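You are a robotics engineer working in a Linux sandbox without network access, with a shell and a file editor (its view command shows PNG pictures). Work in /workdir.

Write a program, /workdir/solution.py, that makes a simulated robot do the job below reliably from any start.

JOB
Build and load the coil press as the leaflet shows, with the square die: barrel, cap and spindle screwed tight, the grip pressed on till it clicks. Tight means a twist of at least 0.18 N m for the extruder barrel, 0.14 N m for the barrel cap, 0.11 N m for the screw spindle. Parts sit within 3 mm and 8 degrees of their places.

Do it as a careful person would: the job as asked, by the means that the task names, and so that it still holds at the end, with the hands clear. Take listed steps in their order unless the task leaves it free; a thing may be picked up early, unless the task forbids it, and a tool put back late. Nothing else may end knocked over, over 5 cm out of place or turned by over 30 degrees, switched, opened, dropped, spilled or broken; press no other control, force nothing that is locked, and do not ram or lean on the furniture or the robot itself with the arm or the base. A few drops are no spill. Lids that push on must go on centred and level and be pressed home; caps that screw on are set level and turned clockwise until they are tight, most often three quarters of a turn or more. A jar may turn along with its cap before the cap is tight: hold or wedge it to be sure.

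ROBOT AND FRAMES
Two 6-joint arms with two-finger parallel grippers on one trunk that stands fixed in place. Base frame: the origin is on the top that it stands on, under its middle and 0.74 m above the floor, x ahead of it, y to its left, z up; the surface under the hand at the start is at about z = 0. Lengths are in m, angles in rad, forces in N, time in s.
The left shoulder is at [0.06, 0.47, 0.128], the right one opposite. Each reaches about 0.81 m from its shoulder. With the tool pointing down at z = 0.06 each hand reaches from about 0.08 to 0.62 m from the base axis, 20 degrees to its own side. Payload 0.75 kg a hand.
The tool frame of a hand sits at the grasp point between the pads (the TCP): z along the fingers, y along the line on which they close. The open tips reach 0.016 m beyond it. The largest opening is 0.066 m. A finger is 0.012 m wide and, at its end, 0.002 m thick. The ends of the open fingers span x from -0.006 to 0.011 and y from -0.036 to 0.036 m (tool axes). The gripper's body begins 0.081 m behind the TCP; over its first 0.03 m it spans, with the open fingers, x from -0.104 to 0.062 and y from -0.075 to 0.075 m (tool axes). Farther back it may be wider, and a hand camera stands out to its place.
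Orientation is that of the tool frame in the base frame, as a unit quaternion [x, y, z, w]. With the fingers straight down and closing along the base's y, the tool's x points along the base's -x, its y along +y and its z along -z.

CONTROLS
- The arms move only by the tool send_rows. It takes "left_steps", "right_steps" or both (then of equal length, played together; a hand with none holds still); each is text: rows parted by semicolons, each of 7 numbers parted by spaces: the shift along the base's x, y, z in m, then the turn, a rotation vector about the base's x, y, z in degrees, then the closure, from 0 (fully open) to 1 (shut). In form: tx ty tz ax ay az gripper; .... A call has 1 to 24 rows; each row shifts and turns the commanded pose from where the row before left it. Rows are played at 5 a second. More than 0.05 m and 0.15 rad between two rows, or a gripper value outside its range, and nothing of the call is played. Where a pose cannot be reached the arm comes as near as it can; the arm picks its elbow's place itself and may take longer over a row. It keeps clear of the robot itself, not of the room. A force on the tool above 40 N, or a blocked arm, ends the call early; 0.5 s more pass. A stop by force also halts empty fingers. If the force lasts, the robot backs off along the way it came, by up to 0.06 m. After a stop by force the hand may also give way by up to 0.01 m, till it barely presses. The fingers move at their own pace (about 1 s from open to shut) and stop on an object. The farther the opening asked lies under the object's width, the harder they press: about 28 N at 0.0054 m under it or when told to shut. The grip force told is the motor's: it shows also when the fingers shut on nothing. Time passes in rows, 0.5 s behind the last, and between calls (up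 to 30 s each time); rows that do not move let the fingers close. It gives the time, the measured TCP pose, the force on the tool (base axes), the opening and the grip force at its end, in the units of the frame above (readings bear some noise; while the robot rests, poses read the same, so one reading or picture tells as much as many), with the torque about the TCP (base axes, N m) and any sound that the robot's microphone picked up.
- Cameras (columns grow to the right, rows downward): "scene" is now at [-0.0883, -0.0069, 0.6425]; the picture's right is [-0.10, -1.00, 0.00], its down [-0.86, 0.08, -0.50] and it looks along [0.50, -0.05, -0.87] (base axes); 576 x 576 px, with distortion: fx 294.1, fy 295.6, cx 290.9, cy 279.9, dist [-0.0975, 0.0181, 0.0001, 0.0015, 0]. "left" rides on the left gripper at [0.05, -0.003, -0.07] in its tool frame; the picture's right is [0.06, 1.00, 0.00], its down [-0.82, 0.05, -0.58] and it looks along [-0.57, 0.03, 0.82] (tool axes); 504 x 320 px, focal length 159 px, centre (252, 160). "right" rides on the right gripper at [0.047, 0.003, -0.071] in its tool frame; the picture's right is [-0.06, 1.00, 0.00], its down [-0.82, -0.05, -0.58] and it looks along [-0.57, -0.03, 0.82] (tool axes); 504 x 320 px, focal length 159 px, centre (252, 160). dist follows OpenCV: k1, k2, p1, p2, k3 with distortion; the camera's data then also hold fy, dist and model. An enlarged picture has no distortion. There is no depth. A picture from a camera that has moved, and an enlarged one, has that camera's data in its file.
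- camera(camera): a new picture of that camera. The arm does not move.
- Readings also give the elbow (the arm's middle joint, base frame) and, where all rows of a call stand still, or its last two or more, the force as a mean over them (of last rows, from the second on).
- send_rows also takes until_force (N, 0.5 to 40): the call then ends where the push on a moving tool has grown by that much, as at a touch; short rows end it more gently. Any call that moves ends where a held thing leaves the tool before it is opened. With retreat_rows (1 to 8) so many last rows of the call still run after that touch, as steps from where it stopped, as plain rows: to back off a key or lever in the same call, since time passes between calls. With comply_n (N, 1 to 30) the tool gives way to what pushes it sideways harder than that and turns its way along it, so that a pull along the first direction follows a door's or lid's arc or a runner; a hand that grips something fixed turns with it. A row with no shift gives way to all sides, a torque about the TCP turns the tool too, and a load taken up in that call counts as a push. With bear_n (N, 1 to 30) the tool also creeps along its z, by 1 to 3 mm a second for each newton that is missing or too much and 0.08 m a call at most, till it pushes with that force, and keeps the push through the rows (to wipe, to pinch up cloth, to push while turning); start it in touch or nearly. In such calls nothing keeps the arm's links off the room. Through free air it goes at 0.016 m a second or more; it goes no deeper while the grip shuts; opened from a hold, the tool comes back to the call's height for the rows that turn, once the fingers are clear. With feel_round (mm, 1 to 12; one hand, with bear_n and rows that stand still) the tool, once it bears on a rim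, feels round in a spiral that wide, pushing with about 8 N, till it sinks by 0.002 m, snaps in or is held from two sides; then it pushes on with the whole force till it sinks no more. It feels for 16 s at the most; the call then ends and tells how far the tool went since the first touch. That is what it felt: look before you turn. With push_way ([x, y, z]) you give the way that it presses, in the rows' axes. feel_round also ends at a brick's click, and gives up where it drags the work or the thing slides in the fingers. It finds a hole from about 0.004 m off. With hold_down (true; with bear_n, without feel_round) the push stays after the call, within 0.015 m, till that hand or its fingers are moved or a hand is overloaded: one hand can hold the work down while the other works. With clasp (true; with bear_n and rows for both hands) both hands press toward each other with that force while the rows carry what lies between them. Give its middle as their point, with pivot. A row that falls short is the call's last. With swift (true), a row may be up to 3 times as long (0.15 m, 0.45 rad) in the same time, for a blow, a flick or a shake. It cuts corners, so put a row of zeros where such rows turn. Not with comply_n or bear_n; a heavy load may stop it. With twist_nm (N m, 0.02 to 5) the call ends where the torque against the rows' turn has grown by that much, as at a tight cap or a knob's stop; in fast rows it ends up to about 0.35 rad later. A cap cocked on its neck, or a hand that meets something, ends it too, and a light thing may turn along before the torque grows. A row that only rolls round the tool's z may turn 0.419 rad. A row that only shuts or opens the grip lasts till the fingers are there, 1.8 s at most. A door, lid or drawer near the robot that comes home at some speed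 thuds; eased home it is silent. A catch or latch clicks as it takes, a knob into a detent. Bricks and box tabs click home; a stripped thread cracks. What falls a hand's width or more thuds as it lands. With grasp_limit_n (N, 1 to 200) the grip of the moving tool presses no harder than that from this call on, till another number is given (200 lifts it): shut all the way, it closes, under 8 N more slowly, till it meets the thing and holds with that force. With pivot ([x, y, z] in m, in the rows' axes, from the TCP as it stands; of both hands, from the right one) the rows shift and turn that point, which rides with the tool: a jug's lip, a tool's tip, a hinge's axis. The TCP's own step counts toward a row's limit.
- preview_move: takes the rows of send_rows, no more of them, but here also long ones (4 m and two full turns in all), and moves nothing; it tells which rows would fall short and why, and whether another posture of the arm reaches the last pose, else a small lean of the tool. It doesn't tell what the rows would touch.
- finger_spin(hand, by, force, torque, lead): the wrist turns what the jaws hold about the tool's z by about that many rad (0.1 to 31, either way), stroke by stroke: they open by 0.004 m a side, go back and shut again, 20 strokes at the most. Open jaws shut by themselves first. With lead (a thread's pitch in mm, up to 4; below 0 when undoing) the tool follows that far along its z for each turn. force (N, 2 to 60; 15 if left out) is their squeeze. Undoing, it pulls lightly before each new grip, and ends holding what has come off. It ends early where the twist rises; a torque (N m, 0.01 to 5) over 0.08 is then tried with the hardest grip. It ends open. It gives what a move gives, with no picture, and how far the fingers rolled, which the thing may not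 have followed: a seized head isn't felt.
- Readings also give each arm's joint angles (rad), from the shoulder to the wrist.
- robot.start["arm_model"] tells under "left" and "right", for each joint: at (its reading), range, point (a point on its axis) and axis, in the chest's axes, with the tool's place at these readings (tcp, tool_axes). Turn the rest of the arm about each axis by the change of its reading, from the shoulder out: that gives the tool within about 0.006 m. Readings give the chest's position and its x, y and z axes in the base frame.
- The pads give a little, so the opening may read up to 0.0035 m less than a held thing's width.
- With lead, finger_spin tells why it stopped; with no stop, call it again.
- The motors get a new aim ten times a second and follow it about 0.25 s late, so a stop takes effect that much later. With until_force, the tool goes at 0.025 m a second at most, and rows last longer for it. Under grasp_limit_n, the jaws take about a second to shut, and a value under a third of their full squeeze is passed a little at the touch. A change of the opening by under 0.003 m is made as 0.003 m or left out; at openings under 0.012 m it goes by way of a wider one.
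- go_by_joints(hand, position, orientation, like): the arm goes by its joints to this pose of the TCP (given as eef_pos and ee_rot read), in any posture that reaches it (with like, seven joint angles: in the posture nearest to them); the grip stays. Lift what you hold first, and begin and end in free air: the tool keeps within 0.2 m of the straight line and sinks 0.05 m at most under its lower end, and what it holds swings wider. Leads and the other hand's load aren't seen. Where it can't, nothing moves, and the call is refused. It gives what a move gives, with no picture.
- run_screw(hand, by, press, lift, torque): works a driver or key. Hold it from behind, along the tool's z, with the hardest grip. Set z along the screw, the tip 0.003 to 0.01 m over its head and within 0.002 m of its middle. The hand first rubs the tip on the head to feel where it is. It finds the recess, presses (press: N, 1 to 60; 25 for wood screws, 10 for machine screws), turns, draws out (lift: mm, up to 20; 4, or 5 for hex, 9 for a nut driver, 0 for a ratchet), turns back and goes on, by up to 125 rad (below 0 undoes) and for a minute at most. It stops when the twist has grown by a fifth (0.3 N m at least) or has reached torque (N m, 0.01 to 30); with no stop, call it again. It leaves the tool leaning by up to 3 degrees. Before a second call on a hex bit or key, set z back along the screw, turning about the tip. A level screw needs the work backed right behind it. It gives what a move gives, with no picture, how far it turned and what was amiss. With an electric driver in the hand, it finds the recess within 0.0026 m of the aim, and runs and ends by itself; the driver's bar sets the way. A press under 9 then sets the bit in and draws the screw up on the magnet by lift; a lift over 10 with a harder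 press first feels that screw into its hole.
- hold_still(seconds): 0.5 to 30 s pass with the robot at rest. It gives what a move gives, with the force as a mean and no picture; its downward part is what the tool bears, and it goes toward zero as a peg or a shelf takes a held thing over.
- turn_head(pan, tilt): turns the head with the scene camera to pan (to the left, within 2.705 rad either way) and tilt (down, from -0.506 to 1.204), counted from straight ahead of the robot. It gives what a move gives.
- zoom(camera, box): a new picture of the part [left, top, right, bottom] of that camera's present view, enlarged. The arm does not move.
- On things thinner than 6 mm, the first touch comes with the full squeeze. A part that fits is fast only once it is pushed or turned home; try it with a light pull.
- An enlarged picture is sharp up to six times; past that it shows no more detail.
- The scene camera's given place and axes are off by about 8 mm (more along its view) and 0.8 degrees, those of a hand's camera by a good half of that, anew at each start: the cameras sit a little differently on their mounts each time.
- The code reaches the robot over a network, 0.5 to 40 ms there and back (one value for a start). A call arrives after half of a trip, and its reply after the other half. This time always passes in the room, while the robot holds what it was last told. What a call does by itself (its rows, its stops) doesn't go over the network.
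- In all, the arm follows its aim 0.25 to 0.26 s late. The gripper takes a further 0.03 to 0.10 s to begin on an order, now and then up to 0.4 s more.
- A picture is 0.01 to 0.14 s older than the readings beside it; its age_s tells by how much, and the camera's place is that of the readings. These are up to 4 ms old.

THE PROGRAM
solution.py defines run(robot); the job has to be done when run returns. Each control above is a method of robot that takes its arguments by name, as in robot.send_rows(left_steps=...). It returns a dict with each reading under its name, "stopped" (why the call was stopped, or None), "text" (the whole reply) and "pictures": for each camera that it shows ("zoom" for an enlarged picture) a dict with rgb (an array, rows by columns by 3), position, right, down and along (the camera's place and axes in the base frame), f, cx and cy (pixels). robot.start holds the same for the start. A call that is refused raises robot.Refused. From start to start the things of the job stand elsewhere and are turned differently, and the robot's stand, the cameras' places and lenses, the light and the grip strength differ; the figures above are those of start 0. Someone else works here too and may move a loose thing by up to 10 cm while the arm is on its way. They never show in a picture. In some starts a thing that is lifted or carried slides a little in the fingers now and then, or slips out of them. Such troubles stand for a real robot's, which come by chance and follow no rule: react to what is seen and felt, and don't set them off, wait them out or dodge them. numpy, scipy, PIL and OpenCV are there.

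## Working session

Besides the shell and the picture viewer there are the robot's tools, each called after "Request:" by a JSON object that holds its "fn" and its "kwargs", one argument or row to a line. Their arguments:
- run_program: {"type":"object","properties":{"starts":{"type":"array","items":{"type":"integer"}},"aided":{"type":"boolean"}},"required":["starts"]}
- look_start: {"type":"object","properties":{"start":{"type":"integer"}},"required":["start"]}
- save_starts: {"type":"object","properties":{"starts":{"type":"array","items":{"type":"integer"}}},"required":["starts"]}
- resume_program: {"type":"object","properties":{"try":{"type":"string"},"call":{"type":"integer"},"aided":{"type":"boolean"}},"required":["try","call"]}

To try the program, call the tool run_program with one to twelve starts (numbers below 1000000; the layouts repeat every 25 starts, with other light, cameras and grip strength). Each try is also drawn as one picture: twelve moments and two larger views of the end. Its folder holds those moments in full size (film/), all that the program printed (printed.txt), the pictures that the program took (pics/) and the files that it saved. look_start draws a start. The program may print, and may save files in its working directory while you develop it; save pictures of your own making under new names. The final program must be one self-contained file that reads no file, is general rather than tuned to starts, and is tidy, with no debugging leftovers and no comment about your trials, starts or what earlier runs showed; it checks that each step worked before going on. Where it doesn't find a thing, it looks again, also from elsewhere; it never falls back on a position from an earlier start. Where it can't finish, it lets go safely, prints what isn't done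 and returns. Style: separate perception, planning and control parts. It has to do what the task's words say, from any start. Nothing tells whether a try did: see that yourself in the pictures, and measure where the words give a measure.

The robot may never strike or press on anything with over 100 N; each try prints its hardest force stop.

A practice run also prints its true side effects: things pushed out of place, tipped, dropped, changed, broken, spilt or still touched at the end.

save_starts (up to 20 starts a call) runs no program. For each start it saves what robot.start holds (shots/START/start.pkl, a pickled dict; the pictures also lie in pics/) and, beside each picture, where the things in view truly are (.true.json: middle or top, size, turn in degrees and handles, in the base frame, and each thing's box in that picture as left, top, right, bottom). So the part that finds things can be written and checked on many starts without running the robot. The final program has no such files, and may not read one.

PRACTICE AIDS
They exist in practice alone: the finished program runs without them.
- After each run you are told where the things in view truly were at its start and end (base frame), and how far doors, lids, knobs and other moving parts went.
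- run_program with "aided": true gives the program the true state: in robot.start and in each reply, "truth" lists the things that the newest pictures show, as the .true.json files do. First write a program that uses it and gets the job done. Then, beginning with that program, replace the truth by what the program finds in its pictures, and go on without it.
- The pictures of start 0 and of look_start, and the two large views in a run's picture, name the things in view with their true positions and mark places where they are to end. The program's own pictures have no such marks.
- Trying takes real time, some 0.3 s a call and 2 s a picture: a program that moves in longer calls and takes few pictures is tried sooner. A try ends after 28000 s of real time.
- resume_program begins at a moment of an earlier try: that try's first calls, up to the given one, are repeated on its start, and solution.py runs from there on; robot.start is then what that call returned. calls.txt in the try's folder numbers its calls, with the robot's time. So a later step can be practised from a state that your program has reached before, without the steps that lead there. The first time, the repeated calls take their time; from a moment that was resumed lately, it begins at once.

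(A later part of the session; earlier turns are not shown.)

View /workdir/view/a.png

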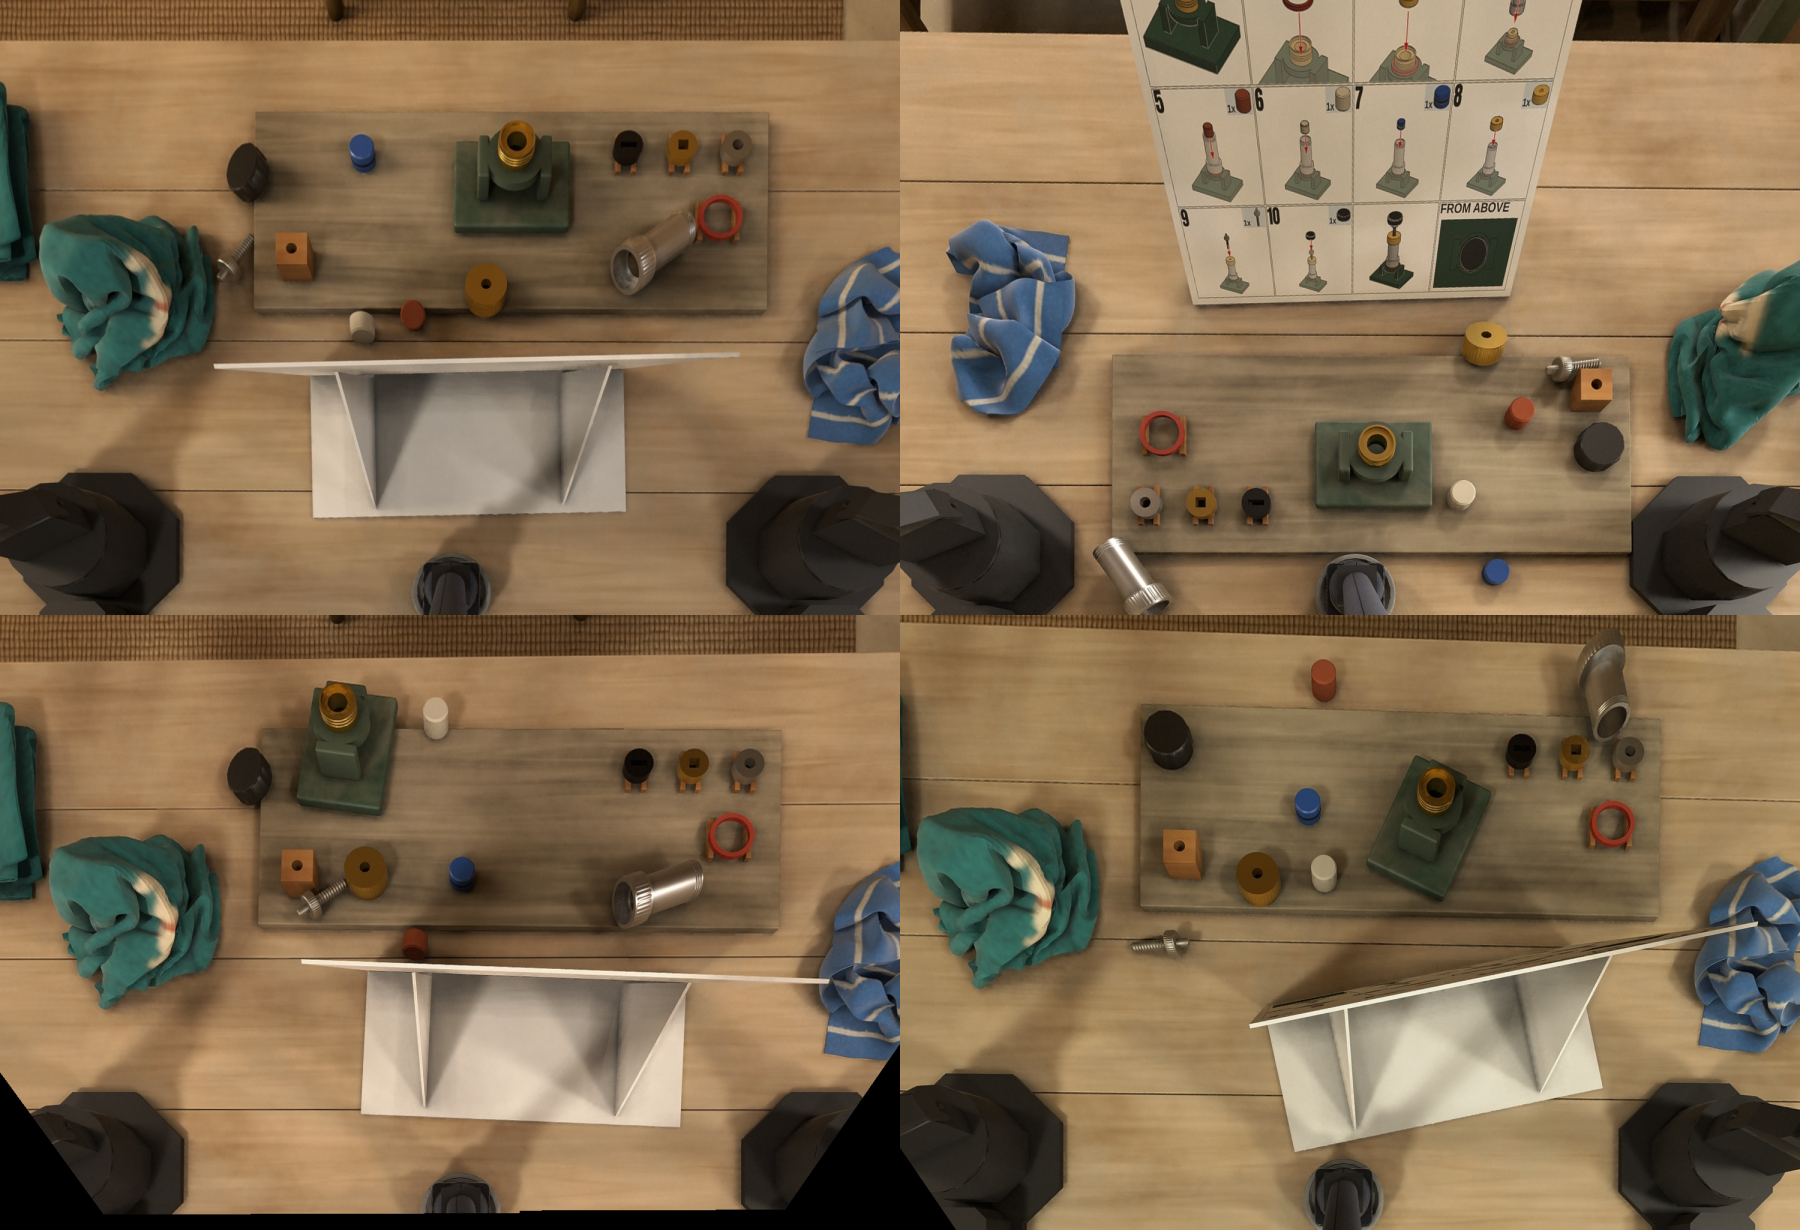

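```bash
cd /workdir && ls -la . src && wc -l src/*.py
```

```text
.:
total 80
drwxr-xr-x  9 agent agent 4096 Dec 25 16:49 .
drwxr-xr-x 22 root  root  4096 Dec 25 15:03 ..
-rw-r--r--  1 agent agent  207 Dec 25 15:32 build.py
-rw-r--r--  1 agent agent  620 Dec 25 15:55 cr.py
drwxr-xr-x  2 agent agent 4096 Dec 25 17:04 exp
-rw-r--r--  1 agent agent  490 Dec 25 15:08 grid.py
-rw-r--r--  1 agent agent  996 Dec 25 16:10 jl.py
-rw-r--r--  1 agent agent  962 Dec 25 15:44 lg.py
-rw-r--r--  1 agent agent  408 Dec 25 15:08 mont.py
drwxr-xr-x  2 agent agent 4096 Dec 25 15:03 pics
drwxr-xr-x 42 agent agent 4096 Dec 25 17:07 runs
drwxr-xr-x 30 agent agent 4096 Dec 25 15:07 shots
-rw-r--r--  1 agent agent  861 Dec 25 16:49 sl.py
-rw-r--r--  1 agent agent  177 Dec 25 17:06 solution.py
drwxr-xr-x  3 agent agent 4096 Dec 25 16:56 src
drwxr-xr-x  3 agent agent 4096 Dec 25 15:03 start0
-rw-r--r--  1 agent agent  519 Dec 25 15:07 tab.py
drwxr-xr-x  2 agent agent 4096 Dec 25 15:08 view

src:
total 208
drwxr-xr-x 3 agent agent  4096 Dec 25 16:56 .
drwxr-xr-x 9 agent agent  4096 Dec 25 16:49 ..
drwxr-xr-x 2 agent agent  4096 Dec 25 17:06 __pycache__
-rw-r--r-- 1 agent agent  2777 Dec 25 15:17 dev.py
-rw-r--r-- 1 agent agent  2641 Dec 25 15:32 dv.py
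-rw-r--r-- 1 agent agent  8179 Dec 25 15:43 dv2.py
-rw-r--r-- 1 agent agent  4505 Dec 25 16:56 dv3.py
-rw-r--r-- 1 agent agent  3368 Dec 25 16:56 dv4.py
-rw-r--r-- 1 agent agent  5573 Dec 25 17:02 dv5.py
-rw-r--r-- 1 agent agent  1689 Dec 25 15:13 kin.py
-rw-r--r-- 1 agent agent  3015 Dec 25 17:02 p0_head.py
-rw-r--r-- 1 agent agent 10888 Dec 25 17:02 p1_models.py
-rw-r--r-- 1 agent agent 13637 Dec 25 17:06 p2_vision.py
-rw-r--r-- 1 agent agent 18569 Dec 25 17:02 p3_planning.py
-rw-r--r-- 1 agent agent  8960 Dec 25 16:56 p4_control.py
-rw-r--r-- 1 agent agent  9346 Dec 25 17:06 p5_job.py
-rw-r--r-- 1 agent agent  3370 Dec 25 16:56 p6_build.py
-rw-r--r-- 1 agent agent 67785 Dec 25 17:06 prog.py
-rw-r--r-- 1 agent agent  6660 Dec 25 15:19 vis0.py
    52 src/dev.py
    39 src/dv.py
   123 src/dv2.py
    64 src/dv3.py
    42 src/dv4.py
    72 src/dv5.py
    30 src/kin.py
   115 src/p0_head.py
   225 src/p1_models.py
   283 src/p2_vision.py
   367 src/p3_planning.py
   199 src/p4_control.py
   196 src/p5_job.py
    72 src/p6_build.py
  1457 src/prog.py
   103 src/vis0.py
  3439 total
```

```bash
cd /workdir && cat src/p0_head.py src/p1_models.py
```

```text
"""Builds and loads the coil press as its leaflet shows.

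Parts of this file: geometry, part models, perception, planning, control, the job.
Lengths are in m and angles in rad, except in the part models, which are in mm.
"""
from dataclasses import dataclass
from functools import cached_property
from itertools import product

import cv2
import numpy as np
from scipy.optimize import least_squares
from scipy.spatial.distance import cdist
from scipy.spatial.transform import Rotation


class Trouble(Exception):
    """A step did not work out; the message says what was seen or felt."""


# ======================================================================================
# Geometry
# ======================================================================================

X, Y, Z = np.eye(3)


def rot(vector):
    return Rotation.from_rotvec(vector).as_matrix()


def rotvec(matrix):
    return Rotation.from_matrix(matrix).as_rotvec()


def rot_y(angle):
    c, s = np.cos(angle), np.sin(angle)
    return np.array([[c, 0, s], [0, 1, 0], [-s, 0, c]])


def rot_z(angle):
    c, s = np.cos(angle), np.sin(angle)
    return np.array([[c, -s, 0], [s, c, 0], [0, 0, 1]])


def norm(vector):
    return float(np.linalg.norm(vector))


def unit(vector):
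    return np.asarray(vector, float) / (norm(vector) + 1e-12)


def wrap(angle, period=2 * np.pi):
    return (angle + period / 2) % period - period / 2


def angle_between(a, b):
    return float(np.arccos(np.clip(unit(a) @ unit(b), -1, 1)))


def turn_onto(a, b):
    """The least rotation that takes direction a to direction b."""
    axis = np.cross(a, b)
    if norm(axis) < 1e-9:
        axis = np.cross(a, X if abs(unit(a)[0]) < 0.9 else Y)
    return rot(unit(axis) * angle_between(a, b))


def around(count, start=0.0):
    return start + np.arange(count) * 2 * np.pi / count


def heading(azimuth):
    return np.array([np.cos(azimuth), np.sin(azimuth), 0.0])


class Pose:
    """A rigid transform: rotation R, then shift p."""

    def __init__(self, R=None, p=(0, 0, 0)):
        self.R = np.eye(3) if R is None else R
        self.p = np.array(p, float)

    def __matmul__(self, other):
        return Pose(self.R @ other.R, self.p + self.R @ other.p)

    def __call__(self, points):
        return np.asarray(points) @ self.R.T + self.p

    @property
    def inv(self):
        return Pose(self.R.T, -self.R.T @ self.p)

    @property
    def axis(self):
        return self.R[:, 2]

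    @property
    def yaw(self):
        return float(np.arctan2(self.R[1, 0], self.R[0, 0]))

    def at(self, height):
        """The point that far along the pose's own z."""
        return self.p + height * self.axis

    def shifted(self, shift):
        return Pose(self.R, self.p + shift)

    def turned(self, R, about):
        return Pose(R @ self.R, about + R @ (self.p - about))

    def toward(self, other, share):
        return Pose(rot(share * rotvec(other.R @ self.R.T)) @ self.R,
                    self.p + share * (other.p - self.p))


# ======================================================================================
# Part models (mm; origin on the axis at the lower end, z up as built in)
# ======================================================================================

class Shape:
    """A body of tubes and boxes, with the edges that a picture of it shows.

    tubes: (z0, z1, inner radius, outer radius); boxes: (low corner, high corner);
    circles: (z, radius); flanks: (z0, z1, radius) of outlines; lines: (end, end);
    screen: another shape in the same frame that may hide these edges.
    """

    def __init__(self, tubes=(), boxes=(), circles=(), flanks=(), lines=(), screen=None):
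        self.screen = screen
        self.tubes = np.reshape(tubes, (-1, 4)) / 1000
        self.boxes = np.reshape(boxes, (-1, 2, 3)) / 1000
        self.circles = np.reshape(circles, (-1, 2)) / 1000
        self.flanks = np.reshape(flanks, (-1, 3)) / 1000
        self.lines = np.reshape(lines, (-1, 2, 3)) / 1000

    def contains(self, points, skin=0.0003):
        radius, z = np.hypot(points[..., 0], points[..., 1]), points[..., 2]
        inside = np.zeros(z.shape, bool)
        for z0, z1, inner, outer in self.tubes:
            inside |= ((z > z0 + skin) & (z < z1 - skin) & (radius < outer - skin)
                       & (radius >= (inner + skin if inner else 0)))
        for low, high in self.boxes:
            inside |= ((points > low + skin) & (points < high - skin)).all(-1)
        return inside | self.screen.contains(points) if self.screen else inside

    def distance(self, points):
        """Signed distance of points from the body, its bores counted as filled."""
        radius, z = np.hypot(points[:, 0], points[:, 1]), points[:, 2]
        excess = [np.column_stack([radius - outer, np.maximum(z0 - z, z - z1)])
                  for z0, z1, _, outer in self.tubes]
        excess += [np.maximum(low - points, points - high) for low, high in self.boxes]
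        return np.min([np.linalg.norm(np.maximum(e, 0), axis=1) + np.minimum(e.max(1), 0)
                       for e in excess], axis=0)

    def edges(self, eye, step):
        """Points and tangents of the edges that can be seen from the point eye."""
        points, tangents, lines = [], [], list(self.lines)
        for z, radius in self.circles:
            a = around(max(8, int(2 * np.pi * radius / step)))
            points.append(np.column_stack([radius * np.cos(a), radius * np.sin(a), z + 0 * a]))
            tangents.append(np.column_stack([-np.sin(a), np.cos(a), 0 * a]))
        for z0, z1, radius in self.flanks:
            spread = np.arccos(radius / max(np.hypot(eye[0], eye[1]), radius))
            for side in (-spread, spread) if spread > 0.2 else ():
                foot = radius * heading(np.arctan2(eye[1], eye[0]) + side)
                lines.append((foot + z0 * Z, foot + z1 * Z))
        for a, b in lines:
            count = max(2, int(norm(b - a) / step))
            points.append(a + np.outer((np.arange(count) + 0.5) / count, b - a))
            tangents.append(np.tile(unit(b - a), (count, 1)))
        points, tangents = np.vstack(points), np.vstack(tangents)
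        rays = eye - points
        rays /= np.linalg.norm(rays, axis=1, keepdims=True)
        reach = 0.0008 * 1.16 ** np.arange(34)
        seen = ~self.contains(points[:, None] + rays[:, None] * reach[:, None]).any(1)
        return points[seen], tangents[seen]

    @cached_property
    def hull(self):
        """Points that span the body."""
        points = [outer * heading(a) + z * Z for z0, z1, _, outer in self.tubes
                  for z in (z0, z1) for a in around(16)]
        points += [(x, y, z) for box in self.boxes
                   for x in box[:, 0] for y in box[:, 1] for z in box[:, 2]]
        return np.array(points)

    @cached_property
    def bounds(self):
        return self.hull.min(0), self.hull.max(0)

    @cached_property
    def core(self):
        """Points well inside the tubes: from any side they show the body's colour."""
        return np.array([(0.65 * outer + 0.35 * inner) * heading(a) + (z0 + k * (z1 - z0)) * Z
                         for z0, z1, inner, outer in self.tubes
                         for k in (0.25, 0.75) for a in around(8, k)])


def stacked(layers, screens=()):
    """One shape out of (shape, height in m) pairs on a common axis, screened by further ones."""
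    def gather(name, upward):
        return 1000 * np.concatenate([getattr(shape, name) + height * np.array(upward)
                                      for shape, height in layers])

    return Shape(gather("tubes", (1, 1, 0, 0)), gather("boxes", Z), gather("circles", (1, 0)),
                 gather("flanks", (1, 1, 0)), gather("lines", Z),
                 stacked(screens) if screens else None)


def rectangle(x, y, z):
    corners = [(-x, -y, z), (x, -y, z), (x, y, z), (-x, y, z)]
    return list(zip(corners, corners[1:] + corners[:1]))


def block(x, y, z):
    """An upright box with its origin in the middle of its foot."""
    posts = [((a, b, 0), (a, b, z)) for a in (-x, x) for b in (-y, y)]
    return Shape(boxes=[((-x, -y, 0), (x, y, z))],
                 lines=rectangle(x, y, 0) + rectangle(x, y, z) + posts)


def slug(height, chamfer, bands=()):
    low, high, face = chamfer, height - chamfer, 16 - chamfer
    return Shape(tubes=[(0, height, 0, face), (low, high, 0, 16)], flanks=[(low, high, 16)],
                 circles=[(0, face), (height, face)] + [(z, 16) for z in (low, high, *bands)])


@dataclass(frozen=True, eq=False)
class Part:
    name: str
    colour: str
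    shape: Shape
    width: float = 0        # between the fingers when it is held (m, like the next three)
    hold: float = 0         # height of the finger tips on it then
    entry: float = 0        # height over the stand's foot at which its lower end enters
    seat: float = 0         # the same once it is built in
    squeeze: float = 200    # most that the grip may press, N
    twist: float = 0        # what counts as tight if it is screwed on, N m
    two_way: bool = False   # either end may be the top

    @property
    def height(self):
        return float(self.shape.bounds[1][2])

    @property
    def stands(self):
        """Whether it rests on its end when loose."""
        return self.height < 0.05

    @property
    def lies(self):
        """Whether it can rest on its side."""
        return self.height > 0.6 * self.width > 0.01

    def middle(self, pose):
        return pose.at(self.height / 2)


STAND = Part("stand", "brass", Shape(
    tubes=[(41, 50, 11.8, 35), (50, 64.9, 11.8, 21.5), (64.9, 68, 19.1, 21.6)],
    boxes=[((-75, -55, 0), (75, 55, 13.5)), ((32, -24.5, 0), (46, 24.5, 49)),
           ((-46, -24.5, 0), (-32, 24.5, 49))],
    circles=[(68, 21.57), (68, 19.13), (64.9, 11.84), (64.9, 19.13), (50, 35), (41, 35),
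             (50, 21.4)]))
RING = Part("sealing ring", "red", Shape(
    tubes=[(0, 4.9, 22.3, 28)], circles=[(4.9, 28), (4.9, 22.3), (0, 28), (0, 22.3)]),
    0.0057, 0.001, 0.068, 0.050, squeeze=20, two_way=True)
DIE = Part("square die", "brass", Shape(
    tubes=[(0, 9, 0, 18.5)], circles=[(9, 18.5), (0, 18.5)], lines=rectangle(6.7, 6.7, 9)),
    0.037, 0.0035, 0.068, 0.065, two_way=True)
BARREL = Part("extruder barrel", "steel", Shape(
    tubes=[(0, 23, 22.1, 26.8), (19, 95, 17.3, 21)], flanks=[(0, 23, 27.1), (23, 85, 21)],
    circles=[(0, 26.9), (0, 22.1), (23, 26.9), (23, 21), (95, 21), (95, 17.3)]),
    0.042, 0.042, 0.068, 0.0545, twist=0.18)
RED_PLUG = Part("terracotta clay plug", "clay", slug(24, 2),
                0.032, 0.009, 0.150, 0.074, squeeze=4, two_way=True)
WHITE_PLUG = Part("white clay plug", "white", slug(24, 2),
                  0.032, 0.009, 0.150, 0.098, squeeze=4, two_way=True)
PISTON = Part("extruder piston", "blue", slug(20, 1.5, (8.3, 11.7)),
              0.032, 0.008, 0.150, 0.122, two_way=True)
CAP = Part("barrel cap", "brass", Shape(
    tubes=[(0, 21.8, 6.4, 26.2)], flanks=[(0, 21.8, 26.3)],
    circles=[(21.8, 26.1), (21.8, 6.4), (0, 26.3)]),
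    0.0526, 0.007, 0.150, 0.138, twist=0.14)
SPINDLE = Part("screw spindle", "steel", Shape(
    tubes=[(0, 46, 0, 4.9), (46, 60.3, 0, 14), (46, 78, 0, 4)],
    circles=[(46, 14), (60.3, 14), (77, 4), (0.5, 3.9)],
    flanks=[(2, 46, 4.9), (46, 60.3, 14), (60.3, 76, 4)]),
    0.028, 0.048, 0.160, 0.142, twist=0.11)
GRIP = Part("black hand grip", "black", Shape(
    tubes=[(0, 17, 0, 27.5), (0, 20, 0, 25)], circles=[(20, 24.95), (3, 27.5)],
    flanks=[(3, 17, 27.5)]), 0.055, 0.006, 0.220, 0.202)
ORDER = [RING, DIE, BARREL, RED_PLUG, WHITE_PLUG, PISTON, CAP, SPINDLE, GRIP]

BOARD = Part("ware board", None, block(340, 130, 12))
BLOCK = Part("wooden block", None, block(22.5, 22.5, 28))
RAILS = Part("rails of the ring", None, Shape(
    boxes=[((20.5, -26, -8), (28, 26, 0)), ((-28, -26, -8), (-20.5, 26, 0))]))
LEAFLET = Part("leaflet", "white", Shape(
    boxes=[((-210, -96 + i * 16.5, 0), (210, -72 + i * 16.5, 27 + i * 27)) for i in range(10)]))
MAST = Part("camera mast", None, Shape(tubes=[(0, 700, 0, 45)]))

# A finger's cross sections in the tool frame: z, lowest and highest x, and the inner and
# outer y beyond half of the opening.
FINGER = np.array([(16, -1.3, 8.6, 0, 1.8), (8, -4, 10.2, 0.7, 5.3), (-2, -7.5, 12.2, 1.7, 9.7),
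                   (-15, -12, 14.9, 3, 15.3), (-30, -17, 17, 4.4, 28),
                   (-45, -22.5, 19, 5.8, 42), (-60, -28, 21, 7, 42)]) / 1000
PINCH = np.array([0.0036, 0, 0.012])    # midway between the pads


def finger_points(opening, side):
    return np.array([(x, side * (opening / 2 + y), z) for z, *across in FINGER
                     for x in across[:2] for y in across[2:]])


def finger_outline(opening):
    """The edges of both fingers as the hand's camera sees them."""
    corners = np.array([(8.6, 0.03, 15.97), (-1.26, -0.1, 15.58), (-20.65, 5.38, -40),
                        (8.64, 1.6, 15.97), (14.89, 15.31, -15)]) + 500 * opening * Y
    lines = corners[[(0, 1), (1, 2), (3, 4), (0, 3)],]
    return Shape(boxes=[((0, 0, 0), (0.1, 0.1, 0.1))], lines=[*lines, *lines * [1, -1, 1]])


def ends(part, pose):
    """A part's pose, also seen from its other end if that may be the top."""
    return [pose, pose @ Pose(rot_y(np.pi), part.height * Z)][:1 + part.two_way]


def attitudes(part, middle):
    """Poses in which a loose part may rest with its middle at a point."""
    axes = []
    if part is not SPINDLE:
        axes += [Z] + [unit(Z + 0.45 * heading(a)) for a in around(8)]
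    if part.lies:
        axes += [unit(heading(a) + rise * Z) for a in around(24)[:12 if part.two_way else 24]
                 for rise in {BARREL: (-0.08,), SPINDLE: (0, 0.2)}.get(part, (0,))]
    return [Pose(turn_onto(Z, axis) @ rot_z(yaw), middle - axis * part.height / 2)
            for axis in axes for yaw in (around(4) / 4 if part is DIE else [0])]
```

```bash
cd /workdir && cat src/p2_vision.py
```

```text
# ======================================================================================
# Perception
# ======================================================================================

# Mean and spread of log(R/G), log(G/B) and log brightness over the picture's median.
COLOURS = {
    "brass": ((0.39, 1.10, 0.0), (0.14, 0.33, 3.0)),
    "red": ((1.05, 0.30, 0.0), (0.22, 0.17, 3.0)),
    "clay": ((0.78, 0.55, 0.0), (0.12, 0.14, 3.0)),
    "blue": ((-0.30, -0.45, 0.0), (0.25, 0.28, 3.0)),
    "green": ((-0.08, 0.28, -0.5), (0.09, 0.13, 0.8)),
    "white": ((0.12, 0.23, 0.45), (0.06, 0.08, 0.45)),
    "steel": ((0.14, 0.24, 0.0), (0.09, 0.11, 3.0)),
    "black": ((0.14, 0.18, -1.3), (0.14, 0.20, 0.6)),
}


class View:
    """An undistorted picture and the pose of its camera in the working frame."""

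    def __init__(self, picture, pose=None):
        self.rgb = picture["rgb"]
        self.f = picture["f"]
        self.centre = np.array([picture["cx"], picture["cy"]]) - 0.5
        self.pose = pose or camera_pose(picture)
        self.size = np.array(self.rgb.shape[1::-1])
        self.free = np.ones(self.rgb.shape[:2], np.uint8)
        self._maps = {}

    def project(self, points):
        local = (np.asarray(points) - self.pose.p) @ self.pose.R
        return self.f * local[..., :2] / np.maximum(local[..., 2:], 1e-3) + self.centre

    @property
    def matrix(self):
        return np.array([[self.f, 0, self.centre[0]], [0, self.f, self.centre[1]], [0, 0, 1]])

    def ray(self, pixel):
        return self.pose.R @ np.append((np.asarray(pixel) - self.centre) / self.f, 1)

    def on_level(self, pixel, height):
        ray = self.ray(pixel)
        return self.pose.p + ray * (height - self.pose.p[2]) / ray[2]

    def pixel_size(self, point):
        return float((point - self.pose.p) @ self.pose.axis) / self.f

    def hide(self, points, margin=4):
        """Ignore from now on what lies behind the convex body that the points span."""
        hull = cv2.convexHull(np.clip(self.project(points), -9000, 9000).astype(np.int32))
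        cv2.fillConvexPoly(self.free, hull, 0)
        cv2.polylines(self.free, [hull], True, 0, 2 * margin)
        self._maps = {}

    def shows(self, pixels):
        within = ((pixels > 3) & (pixels < self.size - 4)).all(-1)
        x, y = np.clip(np.round(pixels).astype(int), 0, self.size - 1).T
        return within & (self.free[y, x] > 0)

    @cached_property
    def tone(self):
        return cv2.GaussianBlur(np.log(self.rgb.astype(np.float32) + 25), (0, 0), 1.0)

    @cached_property
    def chroma(self):
        level = np.log(cv2.GaussianBlur(self.rgb.astype(np.float32), (0, 0), 1.2) + 4)
        red, green, blue = cv2.split(level)
        return np.dstack([red - green, green - blue, green - np.percentile(green[::4, ::4], 60)])

    def likeness(self, colour):
        """How well each pixel fits one of the COLOURS, from 0 to 1."""
        if colour not in self._maps:
            mean, spread = np.float32(COLOURS[colour])
            off = (((self.chroma - mean) / spread) ** 2).sum(2)
            self._maps[colour] = 1 / (1 + (off / 3) ** 2)
        return self._maps[colour]

    def oriented_edges(self, shrink):
        """Edge evidence for eight directions of the normal, in a picture shrunk so often."""
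        if shrink not in self._maps:
            small = shrunk(self.tone, shrink)
            gx, gy = cv2.Sobel(small, -1, 1, 0) / 8, cv2.Sobel(small, -1, 0, 1) / 8
            xx, yy, xy = (gx * gx).sum(2), (gy * gy).sum(2), (gx * gy).sum(2)
            hidden = shrunk(self.free.astype(np.float32), shrink) < 0.99
            maps = []
            for twice in around(8):
                along = (xx - yy) * np.cos(twice) + 2 * xy * np.sin(twice)
                evidence = np.float32(np.maximum(along, 0) ** 2 / (xx + yy + 0.03 ** 2) ** 2)
                evidence = cv2.blur(cv2.dilate(evidence, np.ones((2, 2))), (2, 2), anchor=(0, 0))
                maps.append(np.where(hidden, np.float32(0.3), evidence))
            self._maps[shrink] = maps
        return self._maps[shrink]

    def nearest_edges(self, pixels, normals, spread):
        """For each pixel, the offset along its normal to the best edge, and its strength."""
        steps = np.arange(-int(2.5 * spread) - 3, int(2.5 * spread) + 4)
        across = normals[:, ::-1] * [1, -1]
        grid = (pixels[:, None, None] + normals[:, None, None] * steps[:, None, None]
                + across[:, None, None] * np.array([-2, 0, 2])[:, None])
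        grid = grid.reshape(len(pixels), -1, 2).astype(np.float32)
        tones = cv2.remap(self.tone, grid, None, cv2.INTER_LINEAR, None, cv2.BORDER_REPLICATE)
        tones = tones.reshape(len(pixels), -1, 3, 3).mean(2)
        slope = np.linalg.norm(tones[:, 2:] - tones[:, :-2], axis=2) / 2
        before, here, after = slope[:, :-2], slope[:, 1:-1], slope[:, 2:]
        strength = ((here >= before) & (here > after)) * here ** 2 / (here ** 2 + 0.025 ** 2)
        best = (strength * np.exp(-0.5 * (steps[2:-2] / spread) ** 2)).argmax(1)
        pick = np.arange(len(pixels)), best
        bend = np.minimum(before[pick] - 2 * here[pick] + after[pick], -1e-9)
        offsets = steps[2:-2][best] + np.clip(0.5 * (before[pick] - after[pick]) / bend, -1, 1)
        return offsets, strength[pick] * self.shows(pixels + normals * offsets[:, None])


def camera_pose(picture):
    axes = np.column_stack([picture["right"], picture["down"], picture["along"]])
    return Pose(Rotation.from_matrix(axes).as_matrix(), picture["position"])


def overhead(views, low, high, grain=0.0008):
    """Views from one place, joined to a view straight down on the table from low to high."""
    eye = views[0].pose.p
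    columns, rows = np.round((np.subtract(high, low) / grain)[::-1]).astype(int)
    cy, cx = (np.array(high) - eye[:2]) / grain
    whole = View({"rgb": np.zeros((rows, columns, 3), np.uint8), "f": eye[2] / grain,
                  "cx": cx, "cy": cy}, Pose(np.column_stack([-Y, -X, -Z]), eye))
    whole.free[:] = 0
    for view in sorted(views, key=lambda view: view.f):
        warp = whole.matrix @ whole.pose.R.T @ view.pose.R @ np.linalg.inv(view.matrix)
        inside = cv2.warpPerspective(np.pad(view.free[3:-3, 3:-3], 3), warp, (columns, rows)) > 0
        whole.rgb[inside] = cv2.warpPerspective(view.rgb, warp, (columns, rows))[inside]
        whole.free[inside] = 1
    return whole


def shrunk(image, times):
    rows, columns = image.shape[0] // times, image.shape[1] // times
    return cv2.resize(image[:rows * times, :columns * times], (columns, rows),
                      interpolation=cv2.INTER_AREA)


@dataclass
class Sighting:
    pose: Pose
    edges: float = 0.0      # share of the expected edges that the picture bears out
    colour: float = 0.0     # share of the body that has the expected colour
    shown: float = 0.0      # share of the edges that nothing hides

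    @property
    def score(self):
        return self.edges * (0.4 + 0.6 * self.colour) * min(1.0, 0.4 + self.shown)


def edges_in_picture(view, shape, pose, spacing):
    """The shape's visible edge points, about spacing pixels apart: place, pixel and normal."""
    step = max(spacing * view.pixel_size(pose(shape.hull.mean(0))), 0.0005)
    points, tangents = shape.edges(pose.inv(view.pose.p), step)
    points = pose(points)
    pixels = view.project(points)
    along = view.project(points + 1e-4 * tangents @ pose.R.T) - pixels
    along /= np.linalg.norm(along, axis=1, keepdims=True) + 1e-12
    return points, pixels, along[:, ::-1] * [1, -1]


def slide_to_match(view, shape, colour, pose, radius):
    """Shift a pose across the line of sight, by radius at most, to where it fits best."""
    middle = pose(shape.hull.mean(0))
    size = view.pixel_size(middle)
    shrink = int(np.clip(round(0.0008 / size), 1, 4))
    reach = int(min(radius / (size * shrink), 110)) + 1
    _, pixels, normals = edges_in_picture(view, shape, pose, 4 * shrink)
    maps = view.oriented_edges(shrink)
    bins = np.round(np.arctan2(normals[:, 1], normals[:, 0]) / np.pi * 8).astype(int) % 8

    def gather(layers, places, outside):
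        total = np.full((2 * reach + 1,) * 2, outside * len(places), np.float32)
        for layer, (x, y) in zip(layers, np.round((places + 0.5) / shrink - 0.5).astype(int)):
            patch = layer[max(y - reach, 0):max(y + reach + 1, 0),
                          max(x - reach, 0):max(x + reach + 1, 0)]
            top, left = max(reach - y, 0), max(reach - x, 0)
            total[top:top + patch.shape[0], left:left + patch.shape[1]] += patch - outside
        return total / max(len(places), 1)

    score = gather([maps[b] for b in bins], pixels, 0.15)
    if colour:
        tint = shrunk(np.where(view.free, view.likeness(colour), np.float32(0.4)), shrink)
        core = view.project(pose(shape.core))
        score *= 0.3 + 0.7 * gather([tint] * len(core), core, 0.2)
    row, column = np.unravel_index(score.argmax(), score.shape)
    pixel = view.project(middle) + shrink * np.array([column - reach, row - reach])
    shift = view.pose.p + view.ray(pixel) * size * view.f - middle
    return float(score.max()), pose.shifted(shift)


def fit_edges(view, shape, pose, spreads, prior=None, place_sd=0.02, tilt_sd=0.2):
    """Refine a pose until the shape's edges lie on the picture's, held loosely to a prior."""
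    prior = prior or pose
    middle = shape.hull.mean(0)
    for spread in spreads:
        points, pixels, normals = edges_in_picture(view, shape, pose, 4)
        if view.shows(pixels).sum() < 8:
            break
        offsets, weights = view.nearest_edges(pixels, normals, spread)
        weights = weights * view.shows(pixels)
        local = (points - view.pose.p) @ view.pose.R
        depth = local[:, 2:]
        slope = np.hstack([normals, -(normals * local[:, :2]).sum(1, keepdims=True) / depth])
        slope = slope * view.f / depth @ view.pose.R.T
        centre = pose(middle)
        jacobian = np.hstack([slope, np.cross(points - centre, slope)])
        pull = 2 * spread ** 2 / np.repeat([place_sd, tilt_sd], 3) ** 2
        wanted = np.r_[prior(middle) - centre, rotvec(prior.R @ pose.R.T)]
        step = np.zeros(6)
        for _ in range(4):
            trust = weights / (1 + ((offsets - jacobian @ step) / (0.5 * spread)) ** 2)
            step = np.linalg.solve(jacobian.T * trust @ jacobian + np.diag(pull),
                                   jacobian.T @ (trust * offsets) + pull * wanted)
        pose = pose.turned(rot(step[3:]), centre).shifted(step[:3])
    return pose


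def judge(view, shape, colour, pose):
    _, pixels, normals = edges_in_picture(view, shape, pose, 3)
    shown = view.shows(pixels)
    if shown.sum() < 8:
        return Sighting(pose)
    offsets, strength = view.nearest_edges(pixels[shown], normals[shown], 1.5)
    tint = 1.0
    if colour:
        core = view.project(pose(shape.core))
        x, y = np.round(core[view.shows(core)]).astype(int).T
        tint = float(view.likeness(colour)[y, x].mean()) if len(x) else 0.5
    return Sighting(pose, float((strength * np.exp(-0.5 * offsets ** 2)).mean()), tint,
                    float(shown.mean()))


def locate(view, shape, colour, guesses, radius, place_sd=0.02, tilt_sd=0.2, keep=4):
    """The best sighting of a shape within radius of any of the guessed poses."""
    middle = shape.hull.mean(0)
    if radius > 0:
        slid = sorted((slide_to_match(view, shape, colour, guess, radius) for guess in guesses),
                      key=lambda match: -match[0])
        guesses = [pose for _, pose in slid[:keep]]
    wide = float(np.clip(0.0016 / view.pixel_size(guesses[0](middle)), 2.5, 7))

    def refine(pose, prior, first):
        spreads = np.geomspace(first, 1.3, 3 + int(first))
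        return judge(view, shape, colour,
                     fit_edges(view, shape, pose, spreads, prior, place_sd, tilt_sd)), prior

    best, prior = max((refine(pose, pose, wide) for pose in guesses), key=lambda s: s[0].score)
    sight = best.pose(middle) - view.pose.p
    for share in (-0.08, -0.045, -0.02, 0.02, 0.045, 0.08):
        if abs(share) * norm(sight) < 2 * place_sd:
            other, _ = refine(best.pose.shifted(share * sight), prior, max(wide / 2, 2))
            best = max(best, other, key=lambda s: s.score)
    return best


def find_mount(view, opening):
    """The hand camera's true pose in the tool frame, from where it sees the fingers."""
    guesses = [Pose(p=depth * view.pose.axis) for depth in np.arange(-0.02, 0.021, 0.002)]
    fingers = locate(view, finger_outline(opening), None, guesses, 0.02, 0.006, 0.004, keep=5)
    return fingers.pose.inv @ view.pose, fingers.edges


def fit_offsets(chain, sightings, stand):
    """Joint zero errors that make all sightings of the upright stand agree, and its place.

    A sighting is the joint angles as read and the stand's pose in the tool frame.
    """
    doubt = np.radians([2.5, 1.5, 1.5, 5, 4, 4])

    def misfit(unknown):
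        offsets, boss = unknown[:6], unknown[6:]
        seen = [chain.forward(q + offsets) @ pose for q, pose in sightings]
        return np.concatenate([offsets / doubt, (boss - stand.at(0.06)) / [0.008, 0.008, 0.003],
                               *(np.r_[(pose.at(0.06) - boss) / 0.0007, pose.axis[:2] / 0.008]
                                 for pose in seen)])

    fit = least_squares(misfit, np.r_[np.zeros(6), stand.at(0.06)], x_scale=0.01)
    fit = least_squares(misfit, fit.x, x_scale=0.01, loss="soft_l1")
    return fit.x[:6], Pose(stand.R, fit.x[6:] - 0.06 * Z), float(np.median(np.abs(fit.fun[9:])))
```

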